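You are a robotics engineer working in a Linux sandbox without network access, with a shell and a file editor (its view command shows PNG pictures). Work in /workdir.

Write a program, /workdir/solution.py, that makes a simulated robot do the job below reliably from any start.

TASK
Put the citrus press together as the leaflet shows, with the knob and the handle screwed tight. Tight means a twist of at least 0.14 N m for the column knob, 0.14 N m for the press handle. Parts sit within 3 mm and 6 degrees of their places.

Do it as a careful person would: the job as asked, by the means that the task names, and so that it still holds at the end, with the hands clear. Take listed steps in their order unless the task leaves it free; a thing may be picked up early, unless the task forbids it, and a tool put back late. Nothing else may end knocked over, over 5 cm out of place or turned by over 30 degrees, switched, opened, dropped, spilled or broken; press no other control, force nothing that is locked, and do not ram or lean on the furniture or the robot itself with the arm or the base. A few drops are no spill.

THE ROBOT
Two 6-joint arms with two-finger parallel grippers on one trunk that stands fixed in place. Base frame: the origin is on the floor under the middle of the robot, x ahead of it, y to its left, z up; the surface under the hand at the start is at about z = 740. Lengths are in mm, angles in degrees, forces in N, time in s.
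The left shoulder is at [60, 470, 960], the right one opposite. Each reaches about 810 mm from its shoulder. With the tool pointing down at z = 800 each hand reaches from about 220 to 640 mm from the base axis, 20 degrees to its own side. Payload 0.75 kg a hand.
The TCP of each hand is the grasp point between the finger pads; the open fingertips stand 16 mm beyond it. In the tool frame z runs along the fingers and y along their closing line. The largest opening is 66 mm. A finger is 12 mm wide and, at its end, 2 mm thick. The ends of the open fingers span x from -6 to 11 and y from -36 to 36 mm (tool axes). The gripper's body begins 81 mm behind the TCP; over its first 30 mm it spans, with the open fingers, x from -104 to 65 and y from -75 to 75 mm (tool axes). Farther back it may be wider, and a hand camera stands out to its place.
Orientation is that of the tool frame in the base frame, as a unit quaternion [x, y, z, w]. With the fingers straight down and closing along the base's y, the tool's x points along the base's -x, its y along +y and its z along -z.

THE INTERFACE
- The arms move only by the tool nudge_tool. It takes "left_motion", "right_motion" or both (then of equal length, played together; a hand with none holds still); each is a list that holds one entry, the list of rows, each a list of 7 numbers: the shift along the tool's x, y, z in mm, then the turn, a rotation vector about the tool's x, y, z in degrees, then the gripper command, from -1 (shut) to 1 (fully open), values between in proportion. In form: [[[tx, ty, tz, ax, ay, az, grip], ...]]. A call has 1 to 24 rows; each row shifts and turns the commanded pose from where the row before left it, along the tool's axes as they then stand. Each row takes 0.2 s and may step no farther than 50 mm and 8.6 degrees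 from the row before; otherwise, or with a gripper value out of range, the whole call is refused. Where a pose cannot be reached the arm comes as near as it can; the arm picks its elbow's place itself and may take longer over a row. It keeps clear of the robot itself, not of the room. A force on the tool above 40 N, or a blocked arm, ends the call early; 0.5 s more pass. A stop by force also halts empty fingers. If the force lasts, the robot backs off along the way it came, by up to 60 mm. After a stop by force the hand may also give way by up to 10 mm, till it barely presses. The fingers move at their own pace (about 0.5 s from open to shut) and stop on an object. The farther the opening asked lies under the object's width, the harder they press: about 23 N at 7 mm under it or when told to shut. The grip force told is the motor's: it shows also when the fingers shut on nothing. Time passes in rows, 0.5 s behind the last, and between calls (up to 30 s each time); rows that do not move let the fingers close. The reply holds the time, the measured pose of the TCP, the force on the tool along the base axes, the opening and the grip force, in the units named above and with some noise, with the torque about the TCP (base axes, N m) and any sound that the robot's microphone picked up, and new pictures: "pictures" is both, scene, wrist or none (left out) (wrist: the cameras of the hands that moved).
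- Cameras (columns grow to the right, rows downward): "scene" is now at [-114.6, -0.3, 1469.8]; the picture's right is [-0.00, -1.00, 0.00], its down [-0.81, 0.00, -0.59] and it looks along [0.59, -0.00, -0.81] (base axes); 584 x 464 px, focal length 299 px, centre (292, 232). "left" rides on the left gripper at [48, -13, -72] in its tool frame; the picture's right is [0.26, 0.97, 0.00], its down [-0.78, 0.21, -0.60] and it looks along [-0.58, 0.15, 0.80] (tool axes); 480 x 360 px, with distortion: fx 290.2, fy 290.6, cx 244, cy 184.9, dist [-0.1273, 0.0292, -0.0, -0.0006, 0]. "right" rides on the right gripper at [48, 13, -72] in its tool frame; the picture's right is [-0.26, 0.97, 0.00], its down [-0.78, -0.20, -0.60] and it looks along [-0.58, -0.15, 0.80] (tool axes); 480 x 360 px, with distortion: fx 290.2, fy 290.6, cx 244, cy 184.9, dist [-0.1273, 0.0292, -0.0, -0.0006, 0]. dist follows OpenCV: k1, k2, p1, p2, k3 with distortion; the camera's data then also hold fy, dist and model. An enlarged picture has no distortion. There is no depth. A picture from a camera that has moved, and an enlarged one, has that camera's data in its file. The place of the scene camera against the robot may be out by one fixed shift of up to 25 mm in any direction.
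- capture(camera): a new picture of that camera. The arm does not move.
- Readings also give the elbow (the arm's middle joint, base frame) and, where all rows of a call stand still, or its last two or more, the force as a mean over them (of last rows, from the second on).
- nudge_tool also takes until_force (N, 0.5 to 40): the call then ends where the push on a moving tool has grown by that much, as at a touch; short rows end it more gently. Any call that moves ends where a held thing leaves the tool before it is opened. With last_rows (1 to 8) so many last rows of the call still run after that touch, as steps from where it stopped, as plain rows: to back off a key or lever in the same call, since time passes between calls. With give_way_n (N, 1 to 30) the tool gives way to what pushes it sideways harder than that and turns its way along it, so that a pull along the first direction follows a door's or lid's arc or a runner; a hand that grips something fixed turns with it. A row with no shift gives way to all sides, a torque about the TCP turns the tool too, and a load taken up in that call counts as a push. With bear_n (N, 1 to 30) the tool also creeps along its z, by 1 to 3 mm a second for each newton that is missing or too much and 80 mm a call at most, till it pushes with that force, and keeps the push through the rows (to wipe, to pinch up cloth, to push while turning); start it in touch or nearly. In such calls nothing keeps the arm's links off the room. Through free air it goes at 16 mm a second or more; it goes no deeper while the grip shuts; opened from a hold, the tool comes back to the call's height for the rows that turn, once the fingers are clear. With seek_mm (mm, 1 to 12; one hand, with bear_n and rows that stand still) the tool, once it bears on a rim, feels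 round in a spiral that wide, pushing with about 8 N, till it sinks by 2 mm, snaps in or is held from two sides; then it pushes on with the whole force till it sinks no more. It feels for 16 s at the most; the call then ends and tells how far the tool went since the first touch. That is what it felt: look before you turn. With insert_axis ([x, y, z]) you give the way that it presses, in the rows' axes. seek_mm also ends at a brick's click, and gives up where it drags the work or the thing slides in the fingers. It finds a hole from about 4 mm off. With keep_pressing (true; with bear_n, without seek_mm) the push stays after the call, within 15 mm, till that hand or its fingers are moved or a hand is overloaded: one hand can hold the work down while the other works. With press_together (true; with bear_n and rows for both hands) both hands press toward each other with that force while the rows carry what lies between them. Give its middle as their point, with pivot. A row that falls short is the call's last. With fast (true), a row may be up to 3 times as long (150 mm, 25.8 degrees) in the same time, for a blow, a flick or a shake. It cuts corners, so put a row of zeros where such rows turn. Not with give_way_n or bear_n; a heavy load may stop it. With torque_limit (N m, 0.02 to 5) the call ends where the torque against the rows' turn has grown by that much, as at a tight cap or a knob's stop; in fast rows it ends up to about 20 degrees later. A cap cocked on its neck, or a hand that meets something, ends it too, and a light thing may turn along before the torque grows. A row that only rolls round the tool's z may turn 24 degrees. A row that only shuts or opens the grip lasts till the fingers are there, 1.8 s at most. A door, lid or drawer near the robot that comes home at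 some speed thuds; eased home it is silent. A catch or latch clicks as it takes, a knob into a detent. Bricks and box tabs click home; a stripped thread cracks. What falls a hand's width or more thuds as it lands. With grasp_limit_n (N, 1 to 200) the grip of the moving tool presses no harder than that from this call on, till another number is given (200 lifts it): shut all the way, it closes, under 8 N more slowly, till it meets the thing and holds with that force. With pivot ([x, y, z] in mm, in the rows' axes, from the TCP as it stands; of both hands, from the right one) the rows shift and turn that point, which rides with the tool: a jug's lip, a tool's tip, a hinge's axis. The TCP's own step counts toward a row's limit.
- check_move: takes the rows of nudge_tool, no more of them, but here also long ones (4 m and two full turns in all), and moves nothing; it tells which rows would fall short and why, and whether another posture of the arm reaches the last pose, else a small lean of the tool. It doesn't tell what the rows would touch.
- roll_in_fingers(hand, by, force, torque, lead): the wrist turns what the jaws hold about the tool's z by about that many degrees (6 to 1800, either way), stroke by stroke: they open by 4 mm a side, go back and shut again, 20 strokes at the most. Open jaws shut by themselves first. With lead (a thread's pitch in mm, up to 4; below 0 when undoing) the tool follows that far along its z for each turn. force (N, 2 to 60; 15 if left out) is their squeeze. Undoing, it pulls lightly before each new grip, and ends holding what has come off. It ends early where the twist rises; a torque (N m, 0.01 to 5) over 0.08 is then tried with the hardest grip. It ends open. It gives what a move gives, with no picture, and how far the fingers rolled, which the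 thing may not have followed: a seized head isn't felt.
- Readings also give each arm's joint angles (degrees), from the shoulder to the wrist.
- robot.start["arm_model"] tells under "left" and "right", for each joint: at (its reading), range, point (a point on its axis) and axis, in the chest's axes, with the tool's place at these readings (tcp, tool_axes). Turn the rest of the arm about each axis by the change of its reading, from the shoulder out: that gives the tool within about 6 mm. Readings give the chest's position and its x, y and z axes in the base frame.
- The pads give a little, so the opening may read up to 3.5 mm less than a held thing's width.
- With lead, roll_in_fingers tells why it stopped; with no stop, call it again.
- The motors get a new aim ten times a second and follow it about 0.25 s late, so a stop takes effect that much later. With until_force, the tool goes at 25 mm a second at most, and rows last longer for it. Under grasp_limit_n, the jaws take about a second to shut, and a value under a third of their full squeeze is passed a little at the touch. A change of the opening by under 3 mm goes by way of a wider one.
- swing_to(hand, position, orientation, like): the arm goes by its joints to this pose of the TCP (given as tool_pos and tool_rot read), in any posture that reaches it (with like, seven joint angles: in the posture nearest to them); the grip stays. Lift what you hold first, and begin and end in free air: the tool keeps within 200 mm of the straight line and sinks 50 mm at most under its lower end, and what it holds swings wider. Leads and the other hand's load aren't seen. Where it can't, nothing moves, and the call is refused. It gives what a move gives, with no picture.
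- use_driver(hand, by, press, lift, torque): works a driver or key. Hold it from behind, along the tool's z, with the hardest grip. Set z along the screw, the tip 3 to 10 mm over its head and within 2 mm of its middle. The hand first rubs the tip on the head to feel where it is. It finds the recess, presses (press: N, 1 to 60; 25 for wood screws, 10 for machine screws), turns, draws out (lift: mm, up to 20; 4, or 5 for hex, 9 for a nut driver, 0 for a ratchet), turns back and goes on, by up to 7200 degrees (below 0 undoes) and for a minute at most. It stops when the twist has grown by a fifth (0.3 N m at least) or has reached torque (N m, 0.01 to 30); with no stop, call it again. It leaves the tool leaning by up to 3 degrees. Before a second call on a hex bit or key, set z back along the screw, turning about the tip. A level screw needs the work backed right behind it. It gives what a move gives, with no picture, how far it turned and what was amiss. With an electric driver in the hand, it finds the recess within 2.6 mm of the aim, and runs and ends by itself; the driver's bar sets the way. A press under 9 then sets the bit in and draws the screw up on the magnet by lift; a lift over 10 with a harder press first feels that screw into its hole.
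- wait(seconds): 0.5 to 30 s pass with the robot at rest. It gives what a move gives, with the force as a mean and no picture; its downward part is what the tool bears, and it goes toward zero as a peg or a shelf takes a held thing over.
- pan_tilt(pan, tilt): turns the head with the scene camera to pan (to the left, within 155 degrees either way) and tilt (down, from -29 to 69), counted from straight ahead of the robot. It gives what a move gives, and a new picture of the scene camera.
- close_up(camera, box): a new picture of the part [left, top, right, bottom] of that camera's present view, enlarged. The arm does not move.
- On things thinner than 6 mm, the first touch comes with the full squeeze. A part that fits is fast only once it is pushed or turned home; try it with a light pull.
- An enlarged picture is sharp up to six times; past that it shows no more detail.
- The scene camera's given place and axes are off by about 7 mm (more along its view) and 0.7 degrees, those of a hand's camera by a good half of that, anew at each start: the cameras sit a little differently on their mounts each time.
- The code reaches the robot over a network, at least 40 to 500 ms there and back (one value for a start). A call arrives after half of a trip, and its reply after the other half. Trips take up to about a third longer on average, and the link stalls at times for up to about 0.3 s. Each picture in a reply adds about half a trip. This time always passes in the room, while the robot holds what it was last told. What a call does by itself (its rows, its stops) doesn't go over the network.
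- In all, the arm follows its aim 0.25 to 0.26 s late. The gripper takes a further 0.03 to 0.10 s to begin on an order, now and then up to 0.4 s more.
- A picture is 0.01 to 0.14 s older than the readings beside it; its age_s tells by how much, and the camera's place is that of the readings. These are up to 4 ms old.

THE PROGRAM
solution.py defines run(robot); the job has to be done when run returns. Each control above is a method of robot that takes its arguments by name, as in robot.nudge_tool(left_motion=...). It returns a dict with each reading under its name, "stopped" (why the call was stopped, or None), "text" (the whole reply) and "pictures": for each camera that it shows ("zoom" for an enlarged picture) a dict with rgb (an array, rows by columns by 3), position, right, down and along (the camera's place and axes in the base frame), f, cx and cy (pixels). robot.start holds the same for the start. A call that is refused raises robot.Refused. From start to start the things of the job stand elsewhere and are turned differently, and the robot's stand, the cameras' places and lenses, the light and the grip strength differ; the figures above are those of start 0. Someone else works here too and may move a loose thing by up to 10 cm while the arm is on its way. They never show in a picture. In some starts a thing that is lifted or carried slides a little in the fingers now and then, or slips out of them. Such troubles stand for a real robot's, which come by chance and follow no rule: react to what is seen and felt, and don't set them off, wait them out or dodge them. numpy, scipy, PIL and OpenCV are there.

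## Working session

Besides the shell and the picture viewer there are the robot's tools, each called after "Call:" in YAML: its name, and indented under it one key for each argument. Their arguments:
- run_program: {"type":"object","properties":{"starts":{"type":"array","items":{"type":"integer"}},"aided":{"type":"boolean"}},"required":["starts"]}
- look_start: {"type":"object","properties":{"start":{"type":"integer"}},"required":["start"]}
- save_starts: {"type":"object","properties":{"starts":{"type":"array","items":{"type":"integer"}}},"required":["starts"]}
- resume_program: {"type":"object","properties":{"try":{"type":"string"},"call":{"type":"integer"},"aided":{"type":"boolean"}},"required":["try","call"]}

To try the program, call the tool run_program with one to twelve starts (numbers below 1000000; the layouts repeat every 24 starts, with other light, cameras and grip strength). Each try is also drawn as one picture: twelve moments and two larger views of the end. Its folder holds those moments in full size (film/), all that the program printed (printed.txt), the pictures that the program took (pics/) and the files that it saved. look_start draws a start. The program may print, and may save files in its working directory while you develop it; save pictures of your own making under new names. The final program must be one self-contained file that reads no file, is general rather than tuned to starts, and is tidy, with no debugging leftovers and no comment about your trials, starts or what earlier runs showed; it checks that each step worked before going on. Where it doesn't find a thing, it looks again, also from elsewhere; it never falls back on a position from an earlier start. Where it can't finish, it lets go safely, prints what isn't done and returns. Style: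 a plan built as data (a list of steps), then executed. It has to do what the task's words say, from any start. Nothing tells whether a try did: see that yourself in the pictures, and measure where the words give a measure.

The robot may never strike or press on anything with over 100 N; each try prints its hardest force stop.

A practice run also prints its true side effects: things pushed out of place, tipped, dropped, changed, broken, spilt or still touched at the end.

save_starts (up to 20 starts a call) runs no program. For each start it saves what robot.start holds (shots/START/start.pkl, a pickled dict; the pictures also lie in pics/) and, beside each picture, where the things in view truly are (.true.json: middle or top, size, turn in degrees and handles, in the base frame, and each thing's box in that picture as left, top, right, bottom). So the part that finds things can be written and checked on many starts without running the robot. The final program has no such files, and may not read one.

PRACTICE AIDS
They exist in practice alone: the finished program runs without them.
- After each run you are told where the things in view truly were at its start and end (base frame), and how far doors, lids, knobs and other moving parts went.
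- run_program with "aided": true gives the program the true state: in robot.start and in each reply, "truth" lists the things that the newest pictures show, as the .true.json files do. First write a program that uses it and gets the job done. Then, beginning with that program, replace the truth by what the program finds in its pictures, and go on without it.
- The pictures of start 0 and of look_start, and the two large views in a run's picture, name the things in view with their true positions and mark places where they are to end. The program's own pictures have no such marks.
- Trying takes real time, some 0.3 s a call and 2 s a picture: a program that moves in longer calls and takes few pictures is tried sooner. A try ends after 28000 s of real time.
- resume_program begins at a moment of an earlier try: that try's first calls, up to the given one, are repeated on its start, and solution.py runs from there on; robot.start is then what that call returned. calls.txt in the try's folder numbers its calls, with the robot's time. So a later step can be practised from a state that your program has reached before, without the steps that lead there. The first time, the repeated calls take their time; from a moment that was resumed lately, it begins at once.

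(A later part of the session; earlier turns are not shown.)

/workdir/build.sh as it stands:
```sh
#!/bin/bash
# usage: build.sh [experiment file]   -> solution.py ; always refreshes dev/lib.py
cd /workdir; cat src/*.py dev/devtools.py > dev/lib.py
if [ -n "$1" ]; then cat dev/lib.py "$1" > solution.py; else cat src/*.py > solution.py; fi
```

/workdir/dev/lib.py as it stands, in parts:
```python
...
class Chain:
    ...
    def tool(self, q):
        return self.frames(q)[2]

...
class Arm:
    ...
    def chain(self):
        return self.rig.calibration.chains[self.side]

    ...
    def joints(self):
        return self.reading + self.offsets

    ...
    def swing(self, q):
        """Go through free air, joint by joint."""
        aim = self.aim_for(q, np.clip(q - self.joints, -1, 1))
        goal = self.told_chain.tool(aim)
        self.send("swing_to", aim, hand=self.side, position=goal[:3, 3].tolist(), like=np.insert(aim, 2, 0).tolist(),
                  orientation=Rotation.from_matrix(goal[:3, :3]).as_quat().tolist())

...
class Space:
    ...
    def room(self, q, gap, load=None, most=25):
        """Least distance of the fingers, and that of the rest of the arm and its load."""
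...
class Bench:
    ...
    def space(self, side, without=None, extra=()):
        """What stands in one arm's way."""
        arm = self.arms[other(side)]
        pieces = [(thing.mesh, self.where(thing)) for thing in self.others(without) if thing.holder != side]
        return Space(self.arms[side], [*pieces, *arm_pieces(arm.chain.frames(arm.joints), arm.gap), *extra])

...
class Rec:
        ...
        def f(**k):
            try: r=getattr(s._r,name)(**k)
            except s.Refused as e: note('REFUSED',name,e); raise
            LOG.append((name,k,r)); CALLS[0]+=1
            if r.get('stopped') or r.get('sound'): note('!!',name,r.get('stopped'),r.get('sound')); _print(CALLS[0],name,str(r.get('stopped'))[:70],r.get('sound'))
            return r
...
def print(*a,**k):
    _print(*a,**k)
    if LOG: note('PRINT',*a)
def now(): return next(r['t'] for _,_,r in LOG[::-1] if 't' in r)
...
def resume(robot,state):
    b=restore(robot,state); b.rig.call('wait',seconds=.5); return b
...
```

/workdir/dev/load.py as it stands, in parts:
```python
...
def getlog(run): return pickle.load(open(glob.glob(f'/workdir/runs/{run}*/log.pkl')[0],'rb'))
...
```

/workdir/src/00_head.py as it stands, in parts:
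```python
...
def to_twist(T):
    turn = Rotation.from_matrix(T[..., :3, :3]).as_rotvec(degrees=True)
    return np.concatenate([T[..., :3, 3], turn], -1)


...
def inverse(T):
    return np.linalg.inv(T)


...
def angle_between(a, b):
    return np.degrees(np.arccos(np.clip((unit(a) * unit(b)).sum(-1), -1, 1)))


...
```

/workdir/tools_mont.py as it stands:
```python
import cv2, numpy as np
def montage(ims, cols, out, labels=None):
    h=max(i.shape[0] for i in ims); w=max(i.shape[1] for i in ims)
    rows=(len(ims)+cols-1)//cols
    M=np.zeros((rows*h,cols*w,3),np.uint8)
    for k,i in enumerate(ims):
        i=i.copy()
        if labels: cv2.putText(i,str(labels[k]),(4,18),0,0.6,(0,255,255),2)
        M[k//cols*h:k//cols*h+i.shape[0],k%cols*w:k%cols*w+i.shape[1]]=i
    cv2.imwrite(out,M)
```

```bash
cd /workdir && head -150 runs/021_start0/notes.txt | cut -c1-190; tail -1 runs/021_start0/notes.txt
```

```text
98 193s calibration {'left': 9, 'right': 9} 18
102 204s base 0.7 [ 0.7  0.2  0.1  0.   0.  -0.1]
102 204s survey leaf61 base72 peg 80 dryi91 hand91 brac88 head74 slee81 funn68T37 stra82 cup78 spri55 knob66 missing [] cpu 55 real 179
103 204s refit sleeve [np.float64(0.83), np.float64(0.81), np.float64(0.69), np.float64(0.66), np.float64(0.68), np.float64(0.82)] like 71
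103 204s PLAN sleeve L66w36 0.2 [ 10.   49.3  94.1 -78.2 -51.2  39.8]
111 250s refit sleeve [np.float64(0.82)] like 25/48
111 250s approach moved [-0.4 -1.   0. ]
114 258s at grip [ 0.7 -0.  -0.2 -0.   0.1 -0.2]
115 260s gap 34.5 36
116 262s slide [ 0.4  0.  -1.6]
117 264s slide [-1.9  0.3 -3.1]
120 266s refit sleeve [np.float64(0.68)] like 18/57
120 266s in hand [-0.   0.6 -0.1 -1.2 -0.1 -0.3]
120 266s bring [ 32.7  54.9  76.1 -70.6 -33.3  51.8] [  32.5   32.    64.2 -122.3  -37.9  113.3]
129 284s sight sleeve [  1.4  -0.1 260.6   0.2  -0.3   1.2] moved [-0.5 -0.1 -0.5  1.3] [ 0.8 -0.2 -0.6  0.2] like 56/59/18 51/67/0
134 288s sight sleeve [  0.9  -0.5 246.5  -0.   -0.1  -3.2] moved [-0.3  0.1 -0.   3.1] [ 0.1  0.1 -0.3  0.1] like 61/49/15 52/67/0
135 292s aim [ 0.7  0.7 -1.3]
136 294s entry [ 0.1  0.2 -0.3]
140 296s sight sleeve [ -0.2   0.2 230.6   0.6   0.1   1.9] moved [ 0.4  0.1 -0.   2.1] [ 0.3  0.1 -0.   0.1] like 65/54/13 60/61/0
141 300s slide [0.  0.  2.3]
142 303s slide [0.5 0.1 2.4]
143 306s slide [ 0.1 -0.   0.4]
144 308s slide [-0.4  0.2 -1. ]
145 311s slide [-0.4  0.2  0.5]
146 314s slide [ 0.4 -0.2  3.6]
152 320s sight sleeve [-0.9  0.2 -0.5  0.   0.4  1.7] moved [ 1.   0.8 -1.1  1.3] [1.1 0.6 0.4 0.4] like 52/16 54/32
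152 320s STATE sleeve_on
163 341s base 0.69 [ 1.6  0.2  0.   0.  -0.   0.1]
163 341s survey leaf61 base72 peg 80 dryi91 hand91 brac88 head74 funn68T37 stra82 cup78 spri55 knob66 missing [] cpu 64 real 283
169 354s refit cup [np.float64(0.7)] like 65/64
171 361s PLAN cup L24w57 0.3 [50.  48.1 72.5 26.3 66.3 68.2]
178 372s refit cup [np.float64(0.71)] like 66/65
178 372s approach moved [-0.2  0.   0.4]
180 377s at grip [-0.5 -0.1 -0.1  0.2 -0.1 -0.1]
181 379s gap 55.4 56.7
182 382s slide [-0.2  1.  -1.2]
183 384s slide [ 0.   0.2 -3. ]
186 385s refit cup [np.float64(0.74)] like 58/66
186 385s in hand [-0.2 -0.2  0.1  0.1 -0.1  0.3]
186 385s bring [ 45.7  47.9  69.3  12.7  41.  152.4] [ 45.7  44.2  68.1  11.6  45.8 153.9]
195 401s sight cup [ 1.3 -1.2 37.5  0.5  0.3 -0. ] moved [ 0.  -0.3 -0.6  1.4] [ 1.8 -0.5 -0.7  0.5] like 49/66/55 43/34/24
200 406s sight cup [ 1.1 -0.4  8.6 -0.3 -0.2  0. ] moved [ 0.  -0.3  0.3  0.3] [ 0.6  0.3 -0.1  0.2] like 39/57/50 37/33/34
201 410s aim [ 0.5 -0.2  0.6]
202 412s entry [ 0.8 -0.4  3.6]
206 413s sight cup [-0.1  0.5  0.2  0.2  0.1  0. ] moved [0.  0.4 0.4 1.2] [0.2 0.2 0.1 0.2] like 41/60/71 44/31/39
212 421s sight cup [-0.8  1.2  0.   0.6  0.4 -0. ] moved [ 0.3 -0.1 -0.2  1.9] [ 0.5 -0.3  0.1  0.2] like 55/56 56/32
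212 421s STATE cup_on
222 440s base 0.69 [ 1.9  0.1  0.   0.  -0.  -0. ]
222 440s survey leaf61 base72 peg 80 dryi91 hand91 brac88 head74 funn68T37 stra82 spri55 knob66 missing [] cpu 71 real 366
227 451s refit bracket [np.float64(0.81)] like 77/70
229 457s PLAN bracket L54w42 1.1 [ 17.2  38.4 119.9 -46.4 -36.7  19.9]
237 469s refit bracket [np.float64(0.73)] like 25/62
237 469s approach moved [ 0.5  0.1 -0.1]
240 476s at grip [-0.  -0.8 -0.1  0.3  0.1  0.3]
241 478s gap 41.2 42
242 480s slide [ 0.1  0.3 -0.7]
243 483s slide [ 0.9  0.3 -0.3]
246 484s refit bracket [np.float64(0.63)] like 17/68
246 484s in hand [-0.1  0.4 -0.4 -0.1  0.  -0.1]
246 484s bring [ 48.1  44.2  75.3 -65.9  23.5  80.9] [ 48.   33.3  60.2 -33.4  41.   43.3]
257 503s sight bracket [  0.3  -0.3 171.1  -0.4   0.3  -0.3] moved [-0.2  0.3  0.2  0.2] [ 0.7 -0.3 -0.3  0.2] like 72/54/18 66/62/4
262 508s sight bracket [  0.2   0.5 155.1  -0.4  -0.2  -0.2] moved [0.2 0.  0.  0.2] [ 0.2 -0.2  0.1  0.1] like 69/73/17 59/60/6
263 512s aim [ 1.6 -0.4  1.6]
264 514s entry [ 0.2  0.2 -1. ]
268 516s sight bracket [  0.3   0.2 140.2  -0.2   0.   -0.2] moved [-0.3 -0.2 -0.1  0.1] [-0.1  0.1 -0.2  0.1] like 74/73/25 56/58/8
269 520s slide [-0.3  0.7 -0. ]
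270 523s slide [-0.2  0.3  0.6]
271 525s slide [-0.1  0.6  1.4]
272 528s slide [ 0.5 -0.7  3.3]
278 534s sight bracket [-0.3  0.5 -1.4  0.5  1.4 -0.2] moved [ 0.4  0.5 -3.   1.2] [0.8 0.7 0.3 0.2] like 43/30 43/33
278 534s STATE bracket_on
288 554s base 0.64 [ 1.4  0.6  0.  -0.  -0.  -0.2]
288 554s gone head 0.0 0.74
288 554s survey leaf61 base72 peg 80 dryi91 hand91 funn68T37 stra82 spri55 knob66 head75 missing [] cpu 81 real 456
293 566s again funnel 0.63
293 566s refit funnel [np.float64(0.68), np.float64(0.67)] like 68/63
295 579s PLAN funnel R30w1 0.5 [ 16.5  35.4  94.4   7.5  58.6 -86.4]
302 590s refit funnel [np.float64(0.62)] like 51/73
302 590s approach moved [ 0.1  0.  -0. ]
305 598s at grip [ 0.  -0.2  0.3 -0.   0.1  0.1]
306 599s gap 2.6 1
307 601s slide [-2.  -0.3 -1.5]
308 604s slide [-0.5  0.4 -0.9]
311 605s refit funnel [np.float64(0.58)] like 43/59
311 605s in hand [-0.1 -1.3  2.8  0.4  0.2  2.9]
311 605s bring [ 51.8  39.2  73.1  10.8  38.9 152.9] [ 51.8  35.9  69.4   9.4  45.8 154.8]
318 622s sight funnel [ 1.4  0.8 43.9  0.5 -0.4 -0. ] moved [-0.6 -0.1  0.8  0.8] [1.4 0.  0.4 0.1] like 46/56 44/0
322 626s sight funnel [ 0.7 -0.  19.5 -0.1 -0.4 -0. ] moved [ 0.2  0.2 -0.1  0.3] [ 0.2 -0.1  0.1  0.1] like 51/53 43/0
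323 629s aim [-0.6 -1.2 -1. ]
324 632s entry [-0.5  0.3 -1.4]
327 633s sight funnel [ 0.8 -0.4  3.7 -0.1 -0.2  0. ] moved [-0.1  0.   0.   0.7] [ 0.2 -0.  -0.1  0.1] like 50/54 48/0
328 636s slide [-0.4  0.4  3. ]
333 642s sight funnel [ 1.  -0.6  1.2 -0.7  0.3  0. ] moved [-0.6 -0.4  1.1  0.5] [ 0.   0.1 -0.   0. ] like 66 48
333 642s STATE funnel_on
340 653s base 0.62 [ 0.1  0.1  0.  -0.  -0.  -0.1]
340 653s survey leaf61 base72 peg 80 dryi91 hand91 stra82 spri55 knob66 head75 missing [] cpu 94 real 548
345 664s refit strainer [np.float64(0.81)] like 75/77
347 670s PLAN strainer R24w46 1.0 [  39.4   49.9   74.5  -24.9   38.9 -124.2]
354 686s refit strainer [np.float64(0.67)] like 72/53
354 686s approach moved [ 0.2 -0.5  0. ]
356 692s at grip [ 1.  -0.2 -0.4  0.1  0.3 -0.1]
357 693s gap 46.9 46.5
358 696s slide [-0.5  0.2 -1.9]
359 698s slide [-0.7 -0.  -1.9]
362 699s refit strainer [np.float64(0.61)] like 62/56
362 699s in hand [-0.2  0.5 -0.1  0.3 -0.7  0.2]
362 699s bring [ 47.5  45.1  60.   10.4  50.9 152.6] [ 47.5  43.1  56.7   9.7  56.2 153.8]
373 725s sight strainer [-0.1  0.3 34.3 -1.1  0.2  0. ] moved [ 0.3 -0.8 -0.6  1.2] [ 0.2  0.3 -0.3  0.3] like 67/45/58 58/48/0
378 730s sight strainer [-1.3  0.8 22.3  0.2 -0.5  0. ] moved [-0.4  0.2 -0.2  1.3] [-0.   0.   0.1  0.1] like 66/46/57 59/40/48
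379 734s aim [-1.1 -0.5 -1.3]
380 736s entry [-0.5 -0.4 -1. ]
384 737s sight strainer [-0.   0.6  5.9  0.2 -0.  -0. ] moved [0.  0.1 0.2 0.1] [ 0.  -0.4 -0.2  0.1] like 55/32/51 65/33/48
385 741s slide [0.2 1.6 5.3]
391 748s sight strainer [ 1.3  0.1  2.6 -0.3  0.2 -0. ] moved [-0.1 -0.1  0.4  0.7] [0.1 0.1 0.2 0.1] like 56/41 63/49
401 766s base 0.62 [ 0.  0.  0. -0. -0. -0.]
401 766s gone strainer 0.26 0.82
401 766s survey leaf61 base72 peg 80 dryi91 hand91 spri55 knob66 head75 missing ['strainer'] cpu 112 real 648
406 788s search strainer 380 0 0.33
410 797s search strainer 560 0 0.34
414 806s search strainer 380 -200 0.3
418 814s search strainer 560 -200 0.42
424 831s search strainer 380 200 0.16
428 838s search strainer 560 200 0.35
434 852s search strainer 380 -400 0.29
438 859s search strainer 560 -400 0.36
444 873s search strainer 380 400 0.25
448 880s search strainer 560 400 0.17
448 880s PRINT With the strainer: the strainer is nowhere to be seen.
454 889s base 0.62 [-0.  0.  0. -0. -0.  0.]
454 889s survey leaf61 base72 peg 80 dryi91 hand91 spri55 knob66 head75 missing ['strainer'] cpu 141 real 735
459 907s search strainer 380 0 0.28
463 916s search strainer 560 0 0.4
467 925s search strainer 380 -200 0.28
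471 932s search strainer 560 -200 0.43
477 949s search strainer 380 200 0.17
481 956s search strainer 560 200 0.31
487 971s search strainer 380 -400 0.4
491 978s search strainer 560 -400 0.37
497 992s search strainer 380 400 0.41
501 999s search strainer 560 400 0.1
501 999s PRINT With the strainer: the strainer is nowhere to be seen.
507 1007s base 0.62 [ 0.  0.  0. -0. -0. -0.]
507 1007s survey leaf61 base72 peg 80 dryi91 hand91 spri55 knob66 head75 missing ['strainer'] cpu 171 real 825
512 1026s search strainer 380 0 0.28
516 1036s search strainer 560 0 0.36
520 1046s search strainer 380 -200 0.28
524 1053s search strainer 560 -200 0.41
530 1071s search strainer 380 200 0.21
534 1078s search strainer 560 200 0.34
540 1093s search strainer 380 -400 0.25
872 1834s END cpu 368 real 1450
```

```bash
cd /workdir && cat > dev/n.sh <<'E'
#!/bin/bash
# usage: n.sh run from to  -> notes between call numbers
awk -v a=${2:-0} -v b=${3:-99999} '$1>=a && $1<=b' /workdir/runs/$1/notes.txt | sed 's/np.float64(\([^)]*\))/\1/g; s/  */ /g' | cut -c1-${4:-170}
E
cat > dev/fs.py <<'E'
import sys,glob,cv2,numpy as np
run=sys.argv[1]; fs=[]
for a in sys.argv[2:]:
    lo,hi=(map(int,a.split('-')) if '-' in a else (int(a),int(a)))
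    fs+=[f for f in sorted(glob.glob(f'/workdir/runs/{run}/fit_*.jpg')) if lo<=int(f.split('fit_')[1][:4])<=hi]
ims=[cv2.imread(f) for f in fs][:12]; cols=min(4,len(ims)) if len(ims)!=6 else 3
ims+=[np.zeros_like(ims[0])]*(-len(ims)%cols)
cv2.imwrite('/workdir/tmp/a.png',np.vstack([np.hstack(ims[i:i+cols]) for i in range(0,len(ims),cols)]))
E
chmod +x dev/n.sh; dev/n.sh 021_start3 205 262; echo; dev/n.sh 021_start5 270 560 | grep -v slide
```

```text
205 440s entry [ 1.5 -0.7 2.5]
209 442s sight cup [-1.8 0.7 -0.5 0.2 0.1 -0. ] moved [-0.2 -0.1 0.3 1.5] [-0.3 -0.3 0.1 0.2] like 40/41/31 50/24/13
215 450s sight cup [-1.3 1.4 -0.8 -0.4 0.3 -0. ] moved [ 0.1 0.2 -0.5 2.6] [0.5 0.2 0.1 0.2] like 54/57 59/31
215 450s STATE cup_on
225 471s base 0.73 [ 1.2 0.5 0. 0. -0. -0.1]
225 471s survey leaf66 base73 peg 81 dryi89 hand85 brac84 head75 funn73T36 stra83 spri60 knob63 missing [] cpu 73 real 387
230 482s refit bracket [0.8] like 82/69
232 489s PLAN bracket L54w42 1.3 [ 49.1 45.1 100. -41.4 78.2 152. ]
239 502s refit bracket [0.65] like 52/44
239 502s approach moved [0.3 0.5 0.1]
242 509s at grip [-0.6 0. 0.5 0. -0.3 0.1]
243 511s gap 40.8 42
244 513s slide [-0.6 0.9 -1.9]
245 516s slide [-0.3 0.9 -2.5]
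248 517s refit bracket [0.5] like 32/18
248 517s in hand [-0.3 0.2 1. 0.9 1.2 0.3]
248 517s bring [ 35.3 31.7 99.5 -77.4 -19.5 62.6] [ 35.3 16.5 87. -138.9 -29.7 128.7]
250 527s REFUSED swing_to it found no way there; nothing moved
250 527s PRINT With the bracket: swing_to was refused: it found no way there; nothing moved.
253 528s refit bracket [0.64] like 41/59
253 528s in hand [-0.2 0.5 -1.2 -0.3 -1.7 0. ]
253 528s bring [ 35.4 31.8 98.3 -85.5 -18.8 70.7] [ 35.4 17.1 85.4 -142.3 -31.8 132.1]
253 528s REFUSED swing_to it found no way there; nothing moved
253 528s PRINT With the bracket: swing_to was refused: it found no way there; nothing moved.
255 528s refit bracket [0.64] like 41/65
255 528s in hand [-0.2 -0.1 0. -0. -0. -0. ]
255 528s bring [ 35.4 31.8 98.3 -85.5 -18.8 70.7] [ 35.4 17.1 85.4 -142.3 -31.8 132.1]
255 528s REFUSED swing_to it found no way there; nothing moved
255 528s PRINT With the bracket: swing_to was refused: it found no way there; nothing moved.
257 528s refit bracket [0.64] like 43/65
257 528s in hand [-0.1 -0.1 0.1 0. -0. -0. ]
257 528s bring [ 35.4 31.8 98.3 -85.7 -18.8 70.8] [ 35.4 17.1 85.4 -142.3 -31.8 132.1]
257 528s REFUSED swing_to it found no way there; nothing moved
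257 528s PRINT With the bracket: swing_to was refused: it found no way there; nothing moved.
259 528s refit bracket [0.64] like 43/65
259 528s in hand [-0.1 -0.1 0.1 0. -0. 0. ]
259 528s bring [ 35.4 31.8 98.4 -85.6 -18.8 70.8] [ 35.4 17.1 85.4 -142.4 -31.8 132.2]
259 528s REFUSED swing_to it found no way there; nothing moved
259 528s PRINT With the bracket: swing_to was refused: it found no way there; nothing moved.
261 528s refit bracket [0.64] like 42/66
261 528s in hand [-0.1 -0. 0. 0. 0. 0. ]
261 528s bring [ 35.4 31.8 98.4 -85.6 -18.8 70.7] [ 35.4 17.1 85.4 -142.4 -31.8 132.2]
261 528s REFUSED swing_to it found no way there; nothing moved
261 528s PRINT With the bracket: swing_to was refused: it found no way there; nothing moved.

270 463s entry [ 0.1 -0. -1.1]
274 464s sight bracket [ -0.2 -0.3 140.3 -0.3 0.2 0.1] moved [ 0. 0.2 -0.1 0.3] [ 0. -0.1 -0.1 0.1] like 37/59/18 32/62/8
284 480s sight bracket [-0.1 0.7 -1.2 -0.6 1.2 0.1] moved [ 0.3 0.5 -2.1 1. ] [0.7 1.8 0.4 0.5] like 31/40 46/32
284 480s STATE bracket_on
293 498s base 0.66 [ 1.3 0.3 0.1 0.1 0. -0.1]
293 498s survey leaf64 base66 peg 77 dryi58 hand88 head73 funn81 stra85 spri58 knob64 missing [] cpu 62 real 417
299 509s refit funnel [0.75] like 75/68
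302 517s PLAN funnel L24w1 0.8 [ 64.9 47.6 71.9 13.1 39. 149.3]
309 530s refit funnel [0.62] like 45/44
309 530s approach moved [-0.3 0.6 0. ]
314 539s at grip [-2.3 -0.3 0.9 0. -0.2 0. ]
315 545s gap 11.2 1
318 549s PRINT With the funnel: the funnel is not in the hand.
325 559s base 0.66 [ 0.1 0. 0.1 0.1 0. -0. ]
325 559s survey leaf64 base66 peg 77 dryi58 hand88 head73 stra85 spri58 knob64 funn79 missing [] cpu 68 real 460
331 570s refit funnel [0.76] like 77/67
334 578s PLAN funnel R36w1 1.1 [ 39.7 42.9 83.5 28.4 78.6 -140.2]
341 596s refit funnel [0.71] like 48/70
341 596s approach moved [-0.3 -0.3 0.4]
344 602s at grip [-0.9 0.3 0.3 -0.1 -0.2 -0. ]
345 604s gap 9.2 1
348 608s PRINT With the funnel: the funnel is not in the hand.
355 620s base 0.66 [ 0. -0. 0.1 0.1 0. 0. ]
355 620s survey leaf64 base66 peg 77 dryi58 hand88 head73 stra85 spri58 knob64 funn81 missing [] cpu 76 real 506
361 632s refit funnel [0.74] like 77/64
364 639s PLAN funnel L18w1 0.9 [ 59.9 53.2 57.7 18.3 64.4 101.5]
372 659s refit funnel [0.66] like 44/63
372 659s approach moved [-0.1 0.2 -0.3]
378 670s at grip [ 1.2 -0.4 -1.8 0.3 0.1 0.1]
379 671s gap 2.6 1
384 676s refit funnel [0.54] like 45/53
384 676s in hand [ 1.2 0.4 -0.2 -0.4 0. -2.1]
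384 676s bring [ 43.7 21.7 99.6 15.9 46.3 121.1] [ 43.7 17.6 95.9 14.2 53.9 123.8]
393 691s sight funnel [ 2.9 0.4 44.6 -0.7 -0.9 0. ] moved [ 0.7 0.8 -0.2 1.2] [0.8 0.7 1.1 0.4] like 46/52/51 51/60/0
398 695s sight funnel [-1.1 -0.7 21.2 -0.6 -0.3 0. ] moved [ 0.1 -0.4 -0. 1.2] [ 0.4 -0. -0. 0.2] like 52/57/48 52/48/14
399 698s aim [ 1.1 -0.5 1.7]
400 700s entry [-0.3 -0. -1.8]
404 701s sight funnel [ 0.3 0.3 3.4 0.1 -0.3 0. ] moved [0.1 0. 0. 0.5] [-0.1 0. 0.1 0.2] like 49/46/46 54/33/18
411 708s sight funnel [-1.2 0.1 0.1 -0.6 0.2 0. ] moved [0.2 0.6 1. 1.9] [ 0. -0.2 0.1 0.1] like 59/54 51/42
411 708s STATE funnel_on
420 724s base 0.65 [-0.1 -0. 0.1 0.1 0. 0. ]
420 724s survey leaf64 base66 peg 77 dryi58 hand88 head73 stra85 spri58 knob64 missing [] cpu 86 real 600
425 733s refit strainer [0.82] like 75/73
427 739s PLAN strainer L0w46 0.6 [ 22.6 49.9 69.9 -0.6 60. -140.7]
434 754s refit strainer [0.76] like 69/73
434 754s approach moved [0.1 0.3 0.4]
436 758s at grip [-0.8 0.4 -0.5 -0.1 0. 0.1]
437 760s gap 46.9 46.5
442 765s refit strainer [0.67] like 61/63
442 765s in hand [ 0.5 0.1 -0.1 0.3 -0.9 -0.1]
442 765s bring [ 45.9 33.7 76.6 -1.7 68.2 -147.6] [ 45.9 31.4 73.2 -1.6 73.8 -147.8]
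450 778s sight strainer [-0. -0.4 34.2 0. 0. -0. ] moved [ 0.2 0.4 -0.6 0.7] [-0.1 0.2 0. 0.2] like 61/46/45 47/39/31
455 782s sight strainer [-0.4 0.1 25.3 0.3 -0.1 -0. ] moved [-0. -0.1 -0.4 0.8] [ 0. 0.1 -0.4 0.2] like 63/46/46 54/29/38
456 785s aim [-1.1 -0.4 -2.1]
457 787s entry [ 0.2 0.6 -0.6]
461 788s sight strainer [ 0.5 0. 6.2 0.5 -0.2 0. ] moved [ 0.3 -0.1 0.2 0.5] [-0.1 0.1 -0.2 0.3] like 54/20/38 61/42/39
468 797s sight strainer [ 0.4 0. 2.6 0.2 -0.4 0. ] moved [-0. 0.1 0.7 0.8] [-0.3 -0.2 0.3 0.3] like 53/40 57/43
477 816s base 0.65 [ 0. -0. 0.1 0.1 0. -0. ]
477 816s gone strainer 0.27 0.85
477 816s survey leaf64 base66 peg 77 dryi58 hand88 head73 spri58 knob64 missing ['strainer'] cpu 100 real 681
482 832s search strainer 380 0 0.25
486 841s search strainer 560 0 0.32
490 851s search strainer 380 -200 0.21
494 858s search strainer 560 -200 0.24
500 872s search strainer 380 200 0.32
504 881s search strainer 560 200 0.63
508 892s again strainer 0.16
508 892s refit strainer [0.33] like 33
508 892s PRINT With the strainer: no hand has room to bring the strainer to its place.
511 892s base 0.65 [-0. -0. 0.1 0.1 0. -0. ]
511 892s gone strainer 0.1 0.63
511 892s survey leaf64 base66 peg 77 dryi58 hand88 head73 spri58 knob64 missing ['strainer'] cpu 125 real 742
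516 910s search strainer 380 0 0.27
520 919s search strainer 560 0 0.3
524 928s search strainer 380 -200 0.23
528 934s search strainer 560 -200 0.22
534 948s search strainer 380 200 0.34
538 957s search strainer 560 200 0.58
542 967s again strainer 0.32
542 967s refit strainer [0.02, 0.26] like 25
542 967s PRINT With the strainer: the strainer is not where it was.
545 967s base 0.65 [0. 0. 0.1 0.1 0. 0. ]
545 967s survey leaf64 base66 peg 77 dryi58 hand88 head73 spri58 knob64 missing ['strainer'] cpu 147 real 801
550 986s search strainer 380 0 0.27
554 995s search strainer 560 0 0.34
558 1004s search strainer 380 -200 0.27
```

```bash
cd /workdir && python3 dev/fs.py 021_start0 111 120 129 237 246
```

```text
(no output)
```

View /workdir/tmp/a.png

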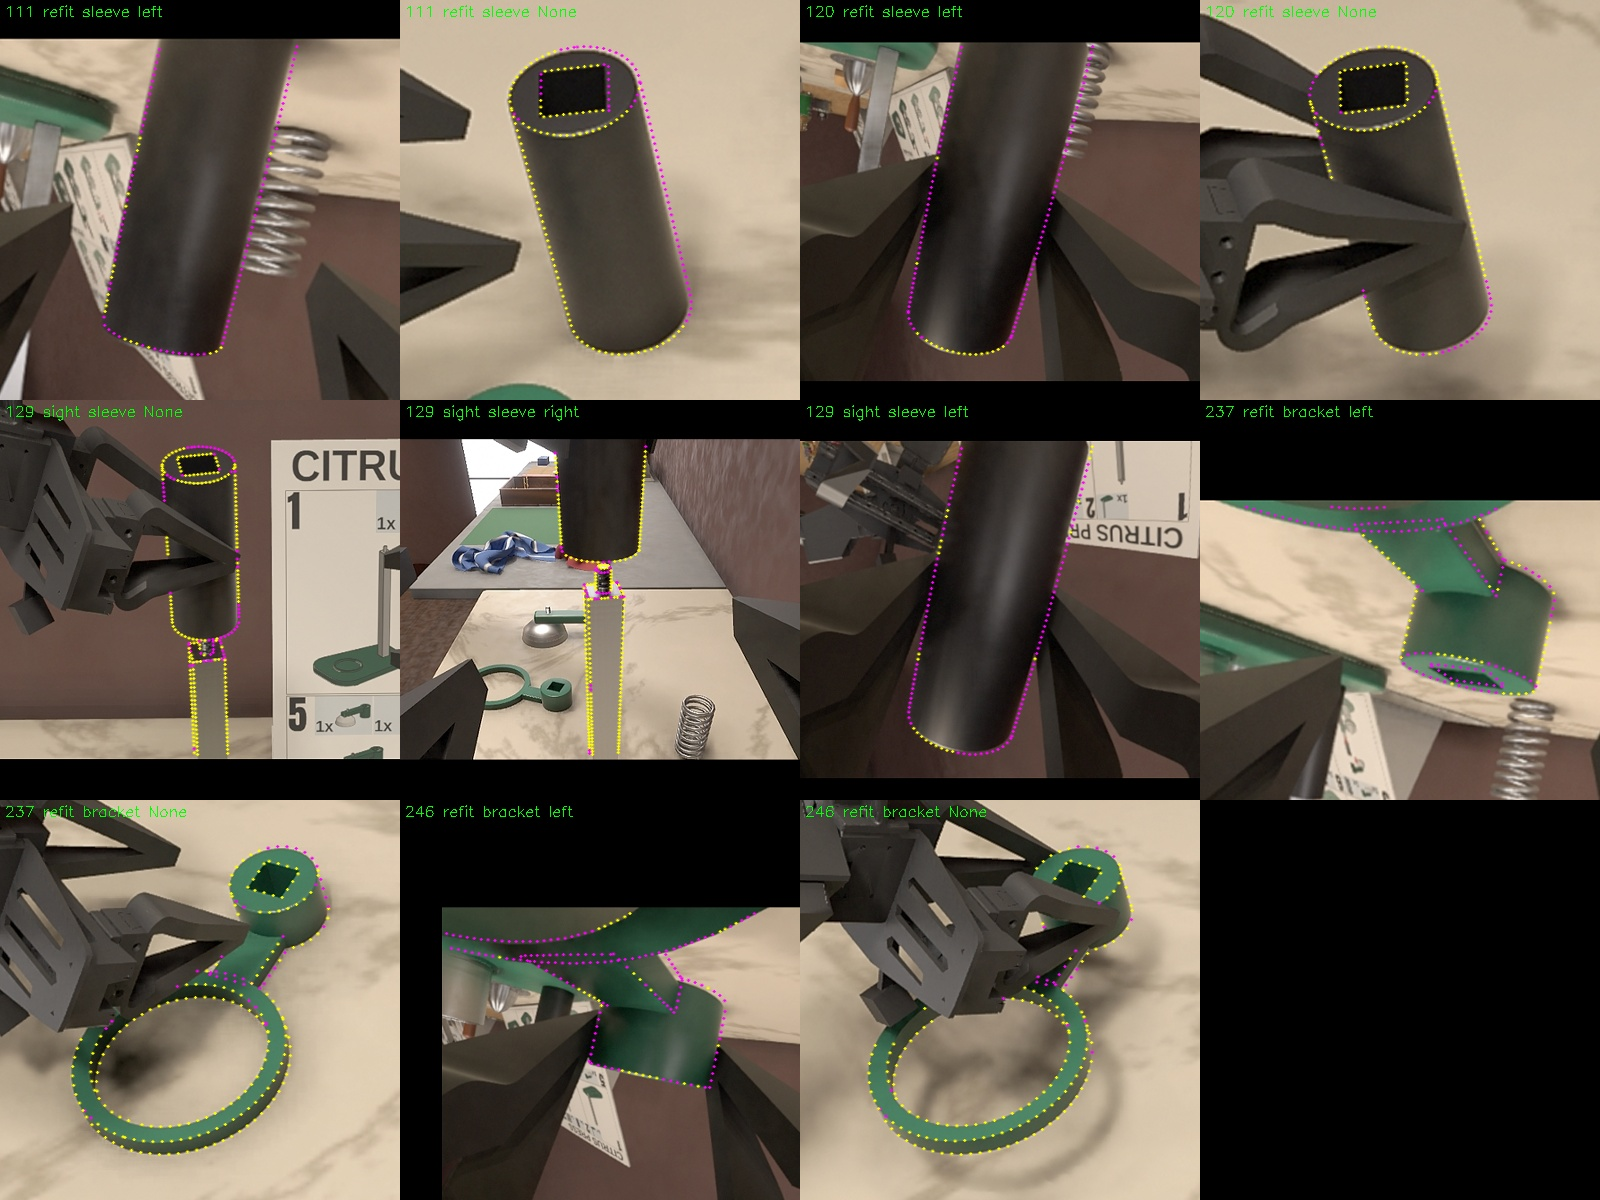

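```bash
cd /workdir/dev && cat > t30.py <<'E'
from load import *
L=getlog('021_start3')
for i in range(246,254):
    n,k,r=L[i]; print(i,n,{a:(np.round(b,1) if a in('like','position') else len(b[0]) if 'motion' in a else b) for a,b in k.items() if a!='orientation'},r.get('left_joint angles'),r.get('left_tool_pos'))
print(L[250][2]['text'])
print(L[0][2]['arm_model']['left']['range'])
E
python3 t30.py; sed -n 248,256p ../runs/021_start3/calls.txt | cut -c1-250
```

```text
246 wait {'seconds': 0.5} [49.1, 37.4, 0.0, 101.6, -40.5, 80.3, 147.7] [376.1, 300.3, 812.2]
247 capture {'camera': 'left'} None None
248 close_up {'camera': 'scene', 'box': [np.float64(162.68603959672973), np.float64(206.65216680215173), np.float64(260.01937293006307), np.float64(283.98550013548504)]} None None
249 nudge_tool {'left_motion': 16} [45.2, 9.8, 0.0, 92.2, -61.6, 59.4, 149.5] [509.6, 232.0, 1081.9]
250 nudge_tool {'left_motion': 16} [40.3, 12.6, 0.0, 89.6, -100.0, 12.0, 137.6] [551.5, 107.7, 1142.5]
251 wait {'seconds': 0.5} [40.2, 12.6, 0.0, 89.5, -100.1, 11.9, 137.6] [551.8, 107.4, 1143.0]
252 capture {'camera': 'left'} None None
253 close_up {'camera': 'scene', 'box': [np.float64(213.2488692927182), np.float64(84.32373122104558), np.float64(322.1867067469348), np.float64(170.8770815271355)]} None None
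t: 526.8
left_tool_pos: [551.5, 107.7, 1142.5]
left_tool_rot: [-0.048, 0.763, -0.339, 0.548]
left_wrist_force: [-12.3, 7.7, -0.9]
left_ft_torque: [-0.01, -0.02, 0.25]
left_finger_gap: 40.8
left_finger_force: 33.1
left_joint angles: [40.3, 12.6, 0.0, 89.6, -100.0, 12.0, 137.6]
left_elbow: [156.5, 392.4, 1241.1]
right_tool_pos: [256.5, -557.9, 1096.0]
right_tool_rot: [0.166, 0.986, 0.012, 0.028]
right_wrist_force: [1.5, -0.9, 0.9]
right_ft_torque: [-0.03, -0.02, 0.01]
right_finger_gap: 66.3
right_finger_force: 0.0
right_joint angles: [-26.2, -28.5, 0.0, 110.3, 2.2, 95.7, -6.8]
right_elbow: [-22.2, -432.7, 1250.1]
left joints allow a turn about the tool's z of: [310.0, -40.0]
chest position: [-0.0, 0.1, 960.1]
chest axes: [[1.0, 0.0, 0.0], [0.0, 1.0, 0.0], [0.0, 0.0, 1.0]]
head pan, tilt: [-0.1, 49.0]
[[-175.0, 175.0], [-104.0, 70.0], [0.0, 0.0], [2.0, 178.0], [-175.0, 175.0], [-105.0, 126.0], [-175.0, 175.0]]
248 518.0 s close_up
249 522.7 s nudge_tool
250 526.8 s nudge_tool
251 528.5 s wait
252 528.8 s capture
253 529.3 s close_up
254 530.5 s capture
255 531.1 s close_up
256 532.2 s capture
```

View /workdir/runs/021_start3/film.png

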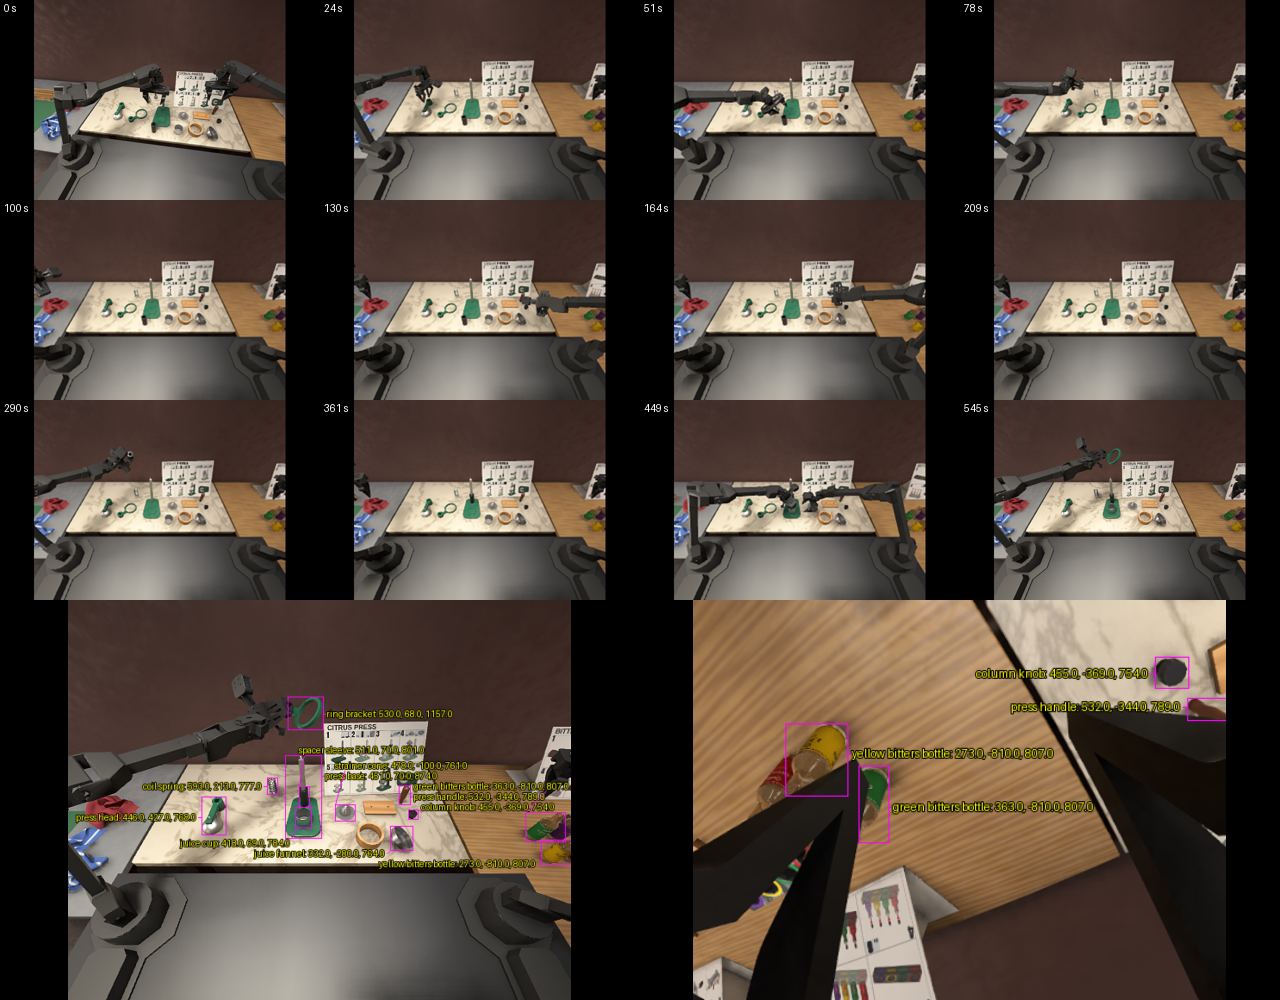

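```bash
cd /workdir && cat > dev/exp12.py <<'E'
@guarded
def run(robot):
    b=resume(robot,'/workdir/runs/021_start3/state_cup_on.pkl'); arm=b.arms['left']; arm.opening=0
    q0=arm.joints; print(q0)
    for q in ([37.8,14.9,87.5,-121,-12,135],[37.8,14.9,87.5,-121,-13,135],[37.8,14.9,87.5,-121,-20,135],[37.,15.5,86.5,-128,-20,134],[40,12.6,89.5,-100,-12,137],[40,12.6,89.5,-100,-25,137],[35.4,17.1,85.4,-142.3,-31.8,132.1],[30,0,89.5,-100,-12,137]):
        try:
            t=now(); arm.swing(np.array(q,float)); print(q,'ok',arm.joints,now()-t)
        except Trouble as e: print(q,e); continue
        try: arm.swing(q0)
        except Trouble as e: print('back',e)
E
./build.sh dev/exp12.py
```

```text
(no output)
```

Call:
resume_program:
  try: "021_start3"
  call: 250

```text
start 3: the program ran to its end; ended at 535 s after 13 calls; force stops 0; side effects: cp bracket is still touched; cp bracket does not stay where it was left; picture: runs/022_start3/film.png
truly, at the start (base frame, mm): press base middle [451.0, 70.0, 874.0], turned -90.0 degrees; juice cup middle [330.0, -58.0, 768.0], turned -108.0 degrees; spacer sleeve middle [316.0, 116.0, 785.0], turned -78.0 degrees; ring bracket middle [428.0, 267.0, 754.0], turned 47.0 degrees; juice funnel middle [332.0, -280.0, 764.0], turned -172.0 degrees; strainer cone middle [478.0, -100.0, 761.0], turned 152.0 degrees; coil spring middle [593.0, 213.0, 777.0], turned 42.0 degrees; press head middle [446.0, 427.0, 768.0], turned -92.0 degrees; column knob middle [455.0, -369.0, 754.0], turned -147.0 degrees; press handle middle [532.0, -344.0, 789.0], turned 85.0 degrees; drying ring middle [353.0, -180.0, 760.0], turned 90.0 degrees; peg board middle [498.0, -245.0, 751.0], turned -90.0 degrees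; leaflet middle [671.0, -223.0, 873.0], turned -87.0 degrees
truly, at the end (base frame, mm): press base middle [451.0, 70.0, 874.0], turned -90.0 degrees; juice cup middle [418.0, 69.0, 784.0], turned -89.0 degrees; spacer sleeve middle [511.0, 70.0, 801.0], turned -89.0 degrees; ring bracket middle [529.0, 68.0, 1154.0], turned -35.0 degrees; juice funnel middle [332.0, -280.0, 764.0], turned -172.0 degrees; strainer cone middle [478.0, -100.0, 761.0], turned 152.0 degrees; coil spring middle [593.0, 213.0, 777.0], turned 42.0 degrees; press head middle [446.0, 427.0, 768.0], turned -92.0 degrees; column knob middle [455.0, -369.0, 754.0], turned -147.0 degrees; press handle middle [532.0, -344.0, 789.0], turned 85.0 degrees; yellow bitters bottle middle [273.0, -810.0, 807.0], turned 6.0 degrees; green bitters bottle middle [363.0, -810.0, 807.0], turned -6.0 degrees
[  40.1   12.5   89.8 -101.2   14.9  138.4]
[37.8, 14.9, 87.5, -121, -12, 135] ok [  37.9   15.1   87.6 -121.9  -11.9  135.6] 1.6000000000000227
[37.8, 14.9, 87.5, -121, -13, 135] swing_to was refused: it found no way there; nothing moved
[37.8, 14.9, 87.5, -121, -20, 135] swing_to was refused: it found no way there; nothing moved
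[37.0, 15.5, 86.5, -128, -20, 134] swing_to was refused: it found no way there; nothing moved
[40, 12.6, 89.5, -100, -12, 137] ok [  40.1   12.8   89.8 -100.3  -11.4  136.9] 2.6000000000000227
[40, 12.6, 89.5, -100, -25, 137] ok [  40.    12.8   89.7 -100.5  -25.   137.1] 1.7999999999999545
[35.4, 17.1, 85.4, -142.3, -31.8, 132.1] swing_to was refused: it found no way there; nothing moved
[30, 0, 89.5, -100, -12, 137] ok [ 30.1   0.4  89.6 -99.2 -11.7 135.7] 2.1000000000000227
```

```bash
cd /workdir && cat > dev/exp12.py <<'E'
@guarded
def run(robot):
    b=resume(robot,'/workdir/runs/021_start3/state_cup_on.pkl'); arm=b.arms['left']; arm.opening=0
    q0=arm.joints; del b.things['bracket']; sp=b.space('left')
    for base in ([37.8,0,87.5,-121,-20,135],[35.4,0,85.4,-142.3,-31.8,132.1],[20,0,85.4,-142.3,-31.8,132.1],[30,0,100,-142.3,-31.8,42.1]):
      for sh in (0,5,8,11,14,17,20):
        q=np.array(base,float); q[1]=sh; p=arm.chain.tool(q)[:3,3]
        if min(sp.room(q,42,most=200))<30: break
        try:
            arm.swing(q); r='ok'
        except Trouble as e: r='REFUSED'
        print(q,r,p,round(sp.tree.query(p)[0]),np.round(sp.room(q,42,most=200)))
        if r!='ok': break
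        try: arm.swing(q0)
        except Trouble as e: print('back',e)
E
./build.sh dev/exp12.py
```

```text
(no output)
```

Call:
resume_program:
  try: "021_start3"
  call: 250

```text
start 3: the program ran to its end; ended at 523 s after 5 calls; force stops 0; side effects: cp bracket is still touched; picture: runs/023_start3/film.png
truly, at the start (base frame, mm): press base middle [451.0, 70.0, 874.0], turned -90.0 degrees; juice cup middle [330.0, -58.0, 768.0], turned -108.0 degrees; spacer sleeve middle [316.0, 116.0, 785.0], turned -78.0 degrees; ring bracket middle [428.0, 267.0, 754.0], turned 47.0 degrees; juice funnel middle [332.0, -280.0, 764.0], turned -172.0 degrees; strainer cone middle [478.0, -100.0, 761.0], turned 152.0 degrees; coil spring middle [593.0, 213.0, 777.0], turned 42.0 degrees; press head middle [446.0, 427.0, 768.0], turned -92.0 degrees; column knob middle [455.0, -369.0, 754.0], turned -147.0 degrees; press handle middle [532.0, -344.0, 789.0], turned 85.0 degrees; drying ring middle [353.0, -180.0, 760.0], turned 90.0 degrees; peg board middle [498.0, -245.0, 751.0], turned -90.0 degrees; leaflet middle [671.0, -223.0, 873.0], turned -87.0 degrees
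truly, at the end (base frame, mm): press base middle [451.0, 70.0, 874.0], turned -90.0 degrees; juice cup middle [418.0, 69.0, 784.0], turned -89.0 degrees; spacer sleeve middle [511.0, 70.0, 801.0], turned -89.0 degrees; ring bracket middle [528.0, 68.0, 1157.0], turned -34.0 degrees; juice funnel middle [332.0, -280.0, 764.0], turned -172.0 degrees; strainer cone middle [478.0, -100.0, 761.0], turned 152.0 degrees; coil spring middle [593.0, 213.0, 777.0], turned 42.0 degrees; press head middle [446.0, 427.0, 768.0], turned -92.0 degrees; column knob middle [455.0, -369.0, 754.0], turned -147.0 degrees; press handle middle [532.0, -344.0, 789.0], turned 85.0 degrees; yellow bitters bottle middle [273.0, -810.0, 807.0], turned 6.0 degrees; green bitters bottle middle [363.0, -810.0, 807.0], turned -6.0 degrees
[  37.8    0.    87.5 -121.   -20.   135. ] REFUSED [ 457.2   85.2 1245.2] 243 [200.  75.]
[  35.4    0.    85.4 -142.3  -31.8  132.1] REFUSED [ 458.3  105.5 1213.7] 214 [196.  75.]
[  20.     0.    85.4 -142.3  -31.8  132.1] REFUSED [ 540.1  224.3 1213.9] 257 [200.  75.]
[  30.     0.   100.  -142.3  -31.8   42.1] REFUSED [ 467.5  158.  1095.6] 127 [111.  75.]
```

```bash
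cd /workdir && cat > dev/exp12.py <<'E'
@guarded
def run(robot):
    b=resume(robot,'/workdir/runs/021_start3/state_cup_on.pkl'); arm=b.arms['left']; arm.opening=0
    def sw(*w,a=(30,0,89)):
        q=np.array([*a,*w],float); s=arm.joints
        try: arm.swing(q); r='ok'
        except Trouble as e: r='REFUSED'
        print(s[3:].round(),'->',q[3:],r,arm.joints[3:].round(),'turn',np.linalg.norm(to_twist(inverse(arm.chain.tool(s))@arm.chain.tool(q))[3:]).round(),'tilt',angle_between(arm.chain.tool(s)[2,:3],arm.chain.tool(q)[2,:3]).round())
    sw(-100,15,137); sw(-100,-15,137); sw(-120,-15,137); sw(-140,-15,137); sw(-140,15,137); sw(-140,-15,137); sw(-140,-32,137); sw(-100,-15,137); sw(-100,15,137); sw(-140,15,137); sw(-100,15,137); sw(-100,15,100);  sw(-100,15,137); sw(-100,15,170); sw(-100,15,137); sw(-100,60,137); sw(-100,15,137); sw(-100,-45,137); sw(-100,15,137);sw(-60,15,137)
E
./build.sh dev/exp12.py
```

```text
(no output)
```

Call:
resume_program:
  try: "021_start3"
  call: 250

```text
start 3: the program ran to its end; ended at 555 s after 21 calls; force stops 0; side effects: cp bracket is still touched; picture: runs/024_start3/film.png
truly, at the start (base frame, mm): press base middle [451.0, 70.0, 874.0], turned -90.0 degrees; juice cup middle [330.0, -58.0, 768.0], turned -108.0 degrees; spacer sleeve middle [316.0, 116.0, 785.0], turned -78.0 degrees; ring bracket middle [428.0, 267.0, 754.0], turned 47.0 degrees; juice funnel middle [332.0, -280.0, 764.0], turned -172.0 degrees; strainer cone middle [478.0, -100.0, 761.0], turned 152.0 degrees; coil spring middle [593.0, 213.0, 777.0], turned 42.0 degrees; press head middle [446.0, 427.0, 768.0], turned -92.0 degrees; column knob middle [455.0, -369.0, 754.0], turned -147.0 degrees; press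 handle middle [532.0, -344.0, 789.0], turned 85.0 degrees; drying ring middle [353.0, -180.0, 760.0], turned 90.0 degrees; peg board middle [498.0, -245.0, 751.0], turned -90.0 degrees; leaflet middle [671.0, -223.0, 873.0], turned -87.0 degrees
truly, at the end (base frame, mm): press base middle [451.0, 70.0, 874.0], turned -90.0 degrees; juice cup middle [418.0, 69.0, 784.0], turned -89.0 degrees; spacer sleeve middle [511.0, 70.0, 801.0], turned -89.0 degrees; ring bracket middle [551.0, 197.0, 1288.0], turned 9.0 degrees; juice funnel middle [332.0, -280.0, 764.0], turned -172.0 degrees; strainer cone middle [478.0, -100.0, 761.0], turned 152.0 degrees; coil spring middle [593.0, 213.0, 777.0], turned 42.0 degrees; press head middle [446.0, 427.0, 768.0], turned -92.0 degrees; column knob middle [455.0, -369.0, 754.0], turned -147.0 degrees; press handle middle [532.0, -344.0, 789.0], turned 85.0 degrees; yellow bitters bottle middle [273.0, -810.0, 807.0], turned 6.0 degrees; green bitters bottle middle [363.0, -810.0, 807.0], turned -6.0 degrees
[-101.   15.  138.] -> [-100.   15.  137.] ok [-101.   15.  137.] turn 16.0 tilt 13.0
[-101.   15.  137.] -> [-100.  -15.  137.] ok [-100.  -14.  137.] turn 30.0 tilt 5.0
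[-100.  -14.  137.] -> [-120.  -15.  137.] ok [-120.  -15.  137.] turn 20.0 tilt 20.0
[-120.  -15.  137.] -> [-140.  -15.  137.] ok [-140.  -15.  138.] turn 20.0 tilt 20.0
[-140.  -15.  138.] -> [-140.   15.  137.] ok [-139.   15.  136.] turn 30.0 tilt 23.0
[-139.   15.  136.] -> [-140.  -15.  137.] ok [-141.  -15.  138.] turn 30.0 tilt 22.0
[-141.  -15.  138.] -> [-140.  -32.  137.] ok [-140.  -32.  137.] turn 17.0 tilt 13.0
[-140.  -32.  137.] -> [-100.  -15.  137.] ok [-100.  -15.  136.] turn 43.0 tilt 41.0
[-100.  -15.  136.] -> [-100.   15.  137.] ok [-98.  15. 135.] turn 30.0 tilt 5.0
[-98.  15. 135.] -> [-140.   15.  137.] ok [-140.   15.  137.] turn 40.0 tilt 40.0
[-140.   15.  137.] -> [-100.   15.  137.] ok [-101.   15.  137.] turn 40.0 tilt 40.0
[-101.   15.  137.] -> [-100.   15.  100.] ok [-100.   15.  100.] turn 36.0 tilt 36.0
[-100.   15.  100.] -> [-100.   15.  137.] ok [-101.   15.  137.] turn 37.0 tilt 37.0
[-101.   15.  137.] -> [-100.   15.  170.] ok [-102.   15.  171.] turn 34.0 tilt 34.0
[-102.   15.  171.] -> [-100.   15.  137.] ok [-101.   15.  138.] turn 32.0 tilt 32.0
[-101.   15.  138.] -> [-100.   60.  137.] ok [-100.   60.  137.] turn 45.0 tilt 8.0
[-100.   60.  137.] -> [-100.   15.  137.] ok [-100.   16.  137.] turn 45.0 tilt 7.0
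[-100.   16.  137.] -> [-100.  -45.  137.] ok [-100.  -45.  137.] turn 61.0 tilt 10.0
[-100.  -45.  137.] -> [-100.   15.  137.] ok [-101.   15.  138.] turn 60.0 tilt 10.0
[-101.   15.  138.] -> [-60.  15. 137.] ok [-61.  15. 137.] turn 41.0 tilt 41.0
```

```bash
cd /workdir && python3 dev/fs.py 021_start5 309 384 404 468 
```

```text
(no output)
```

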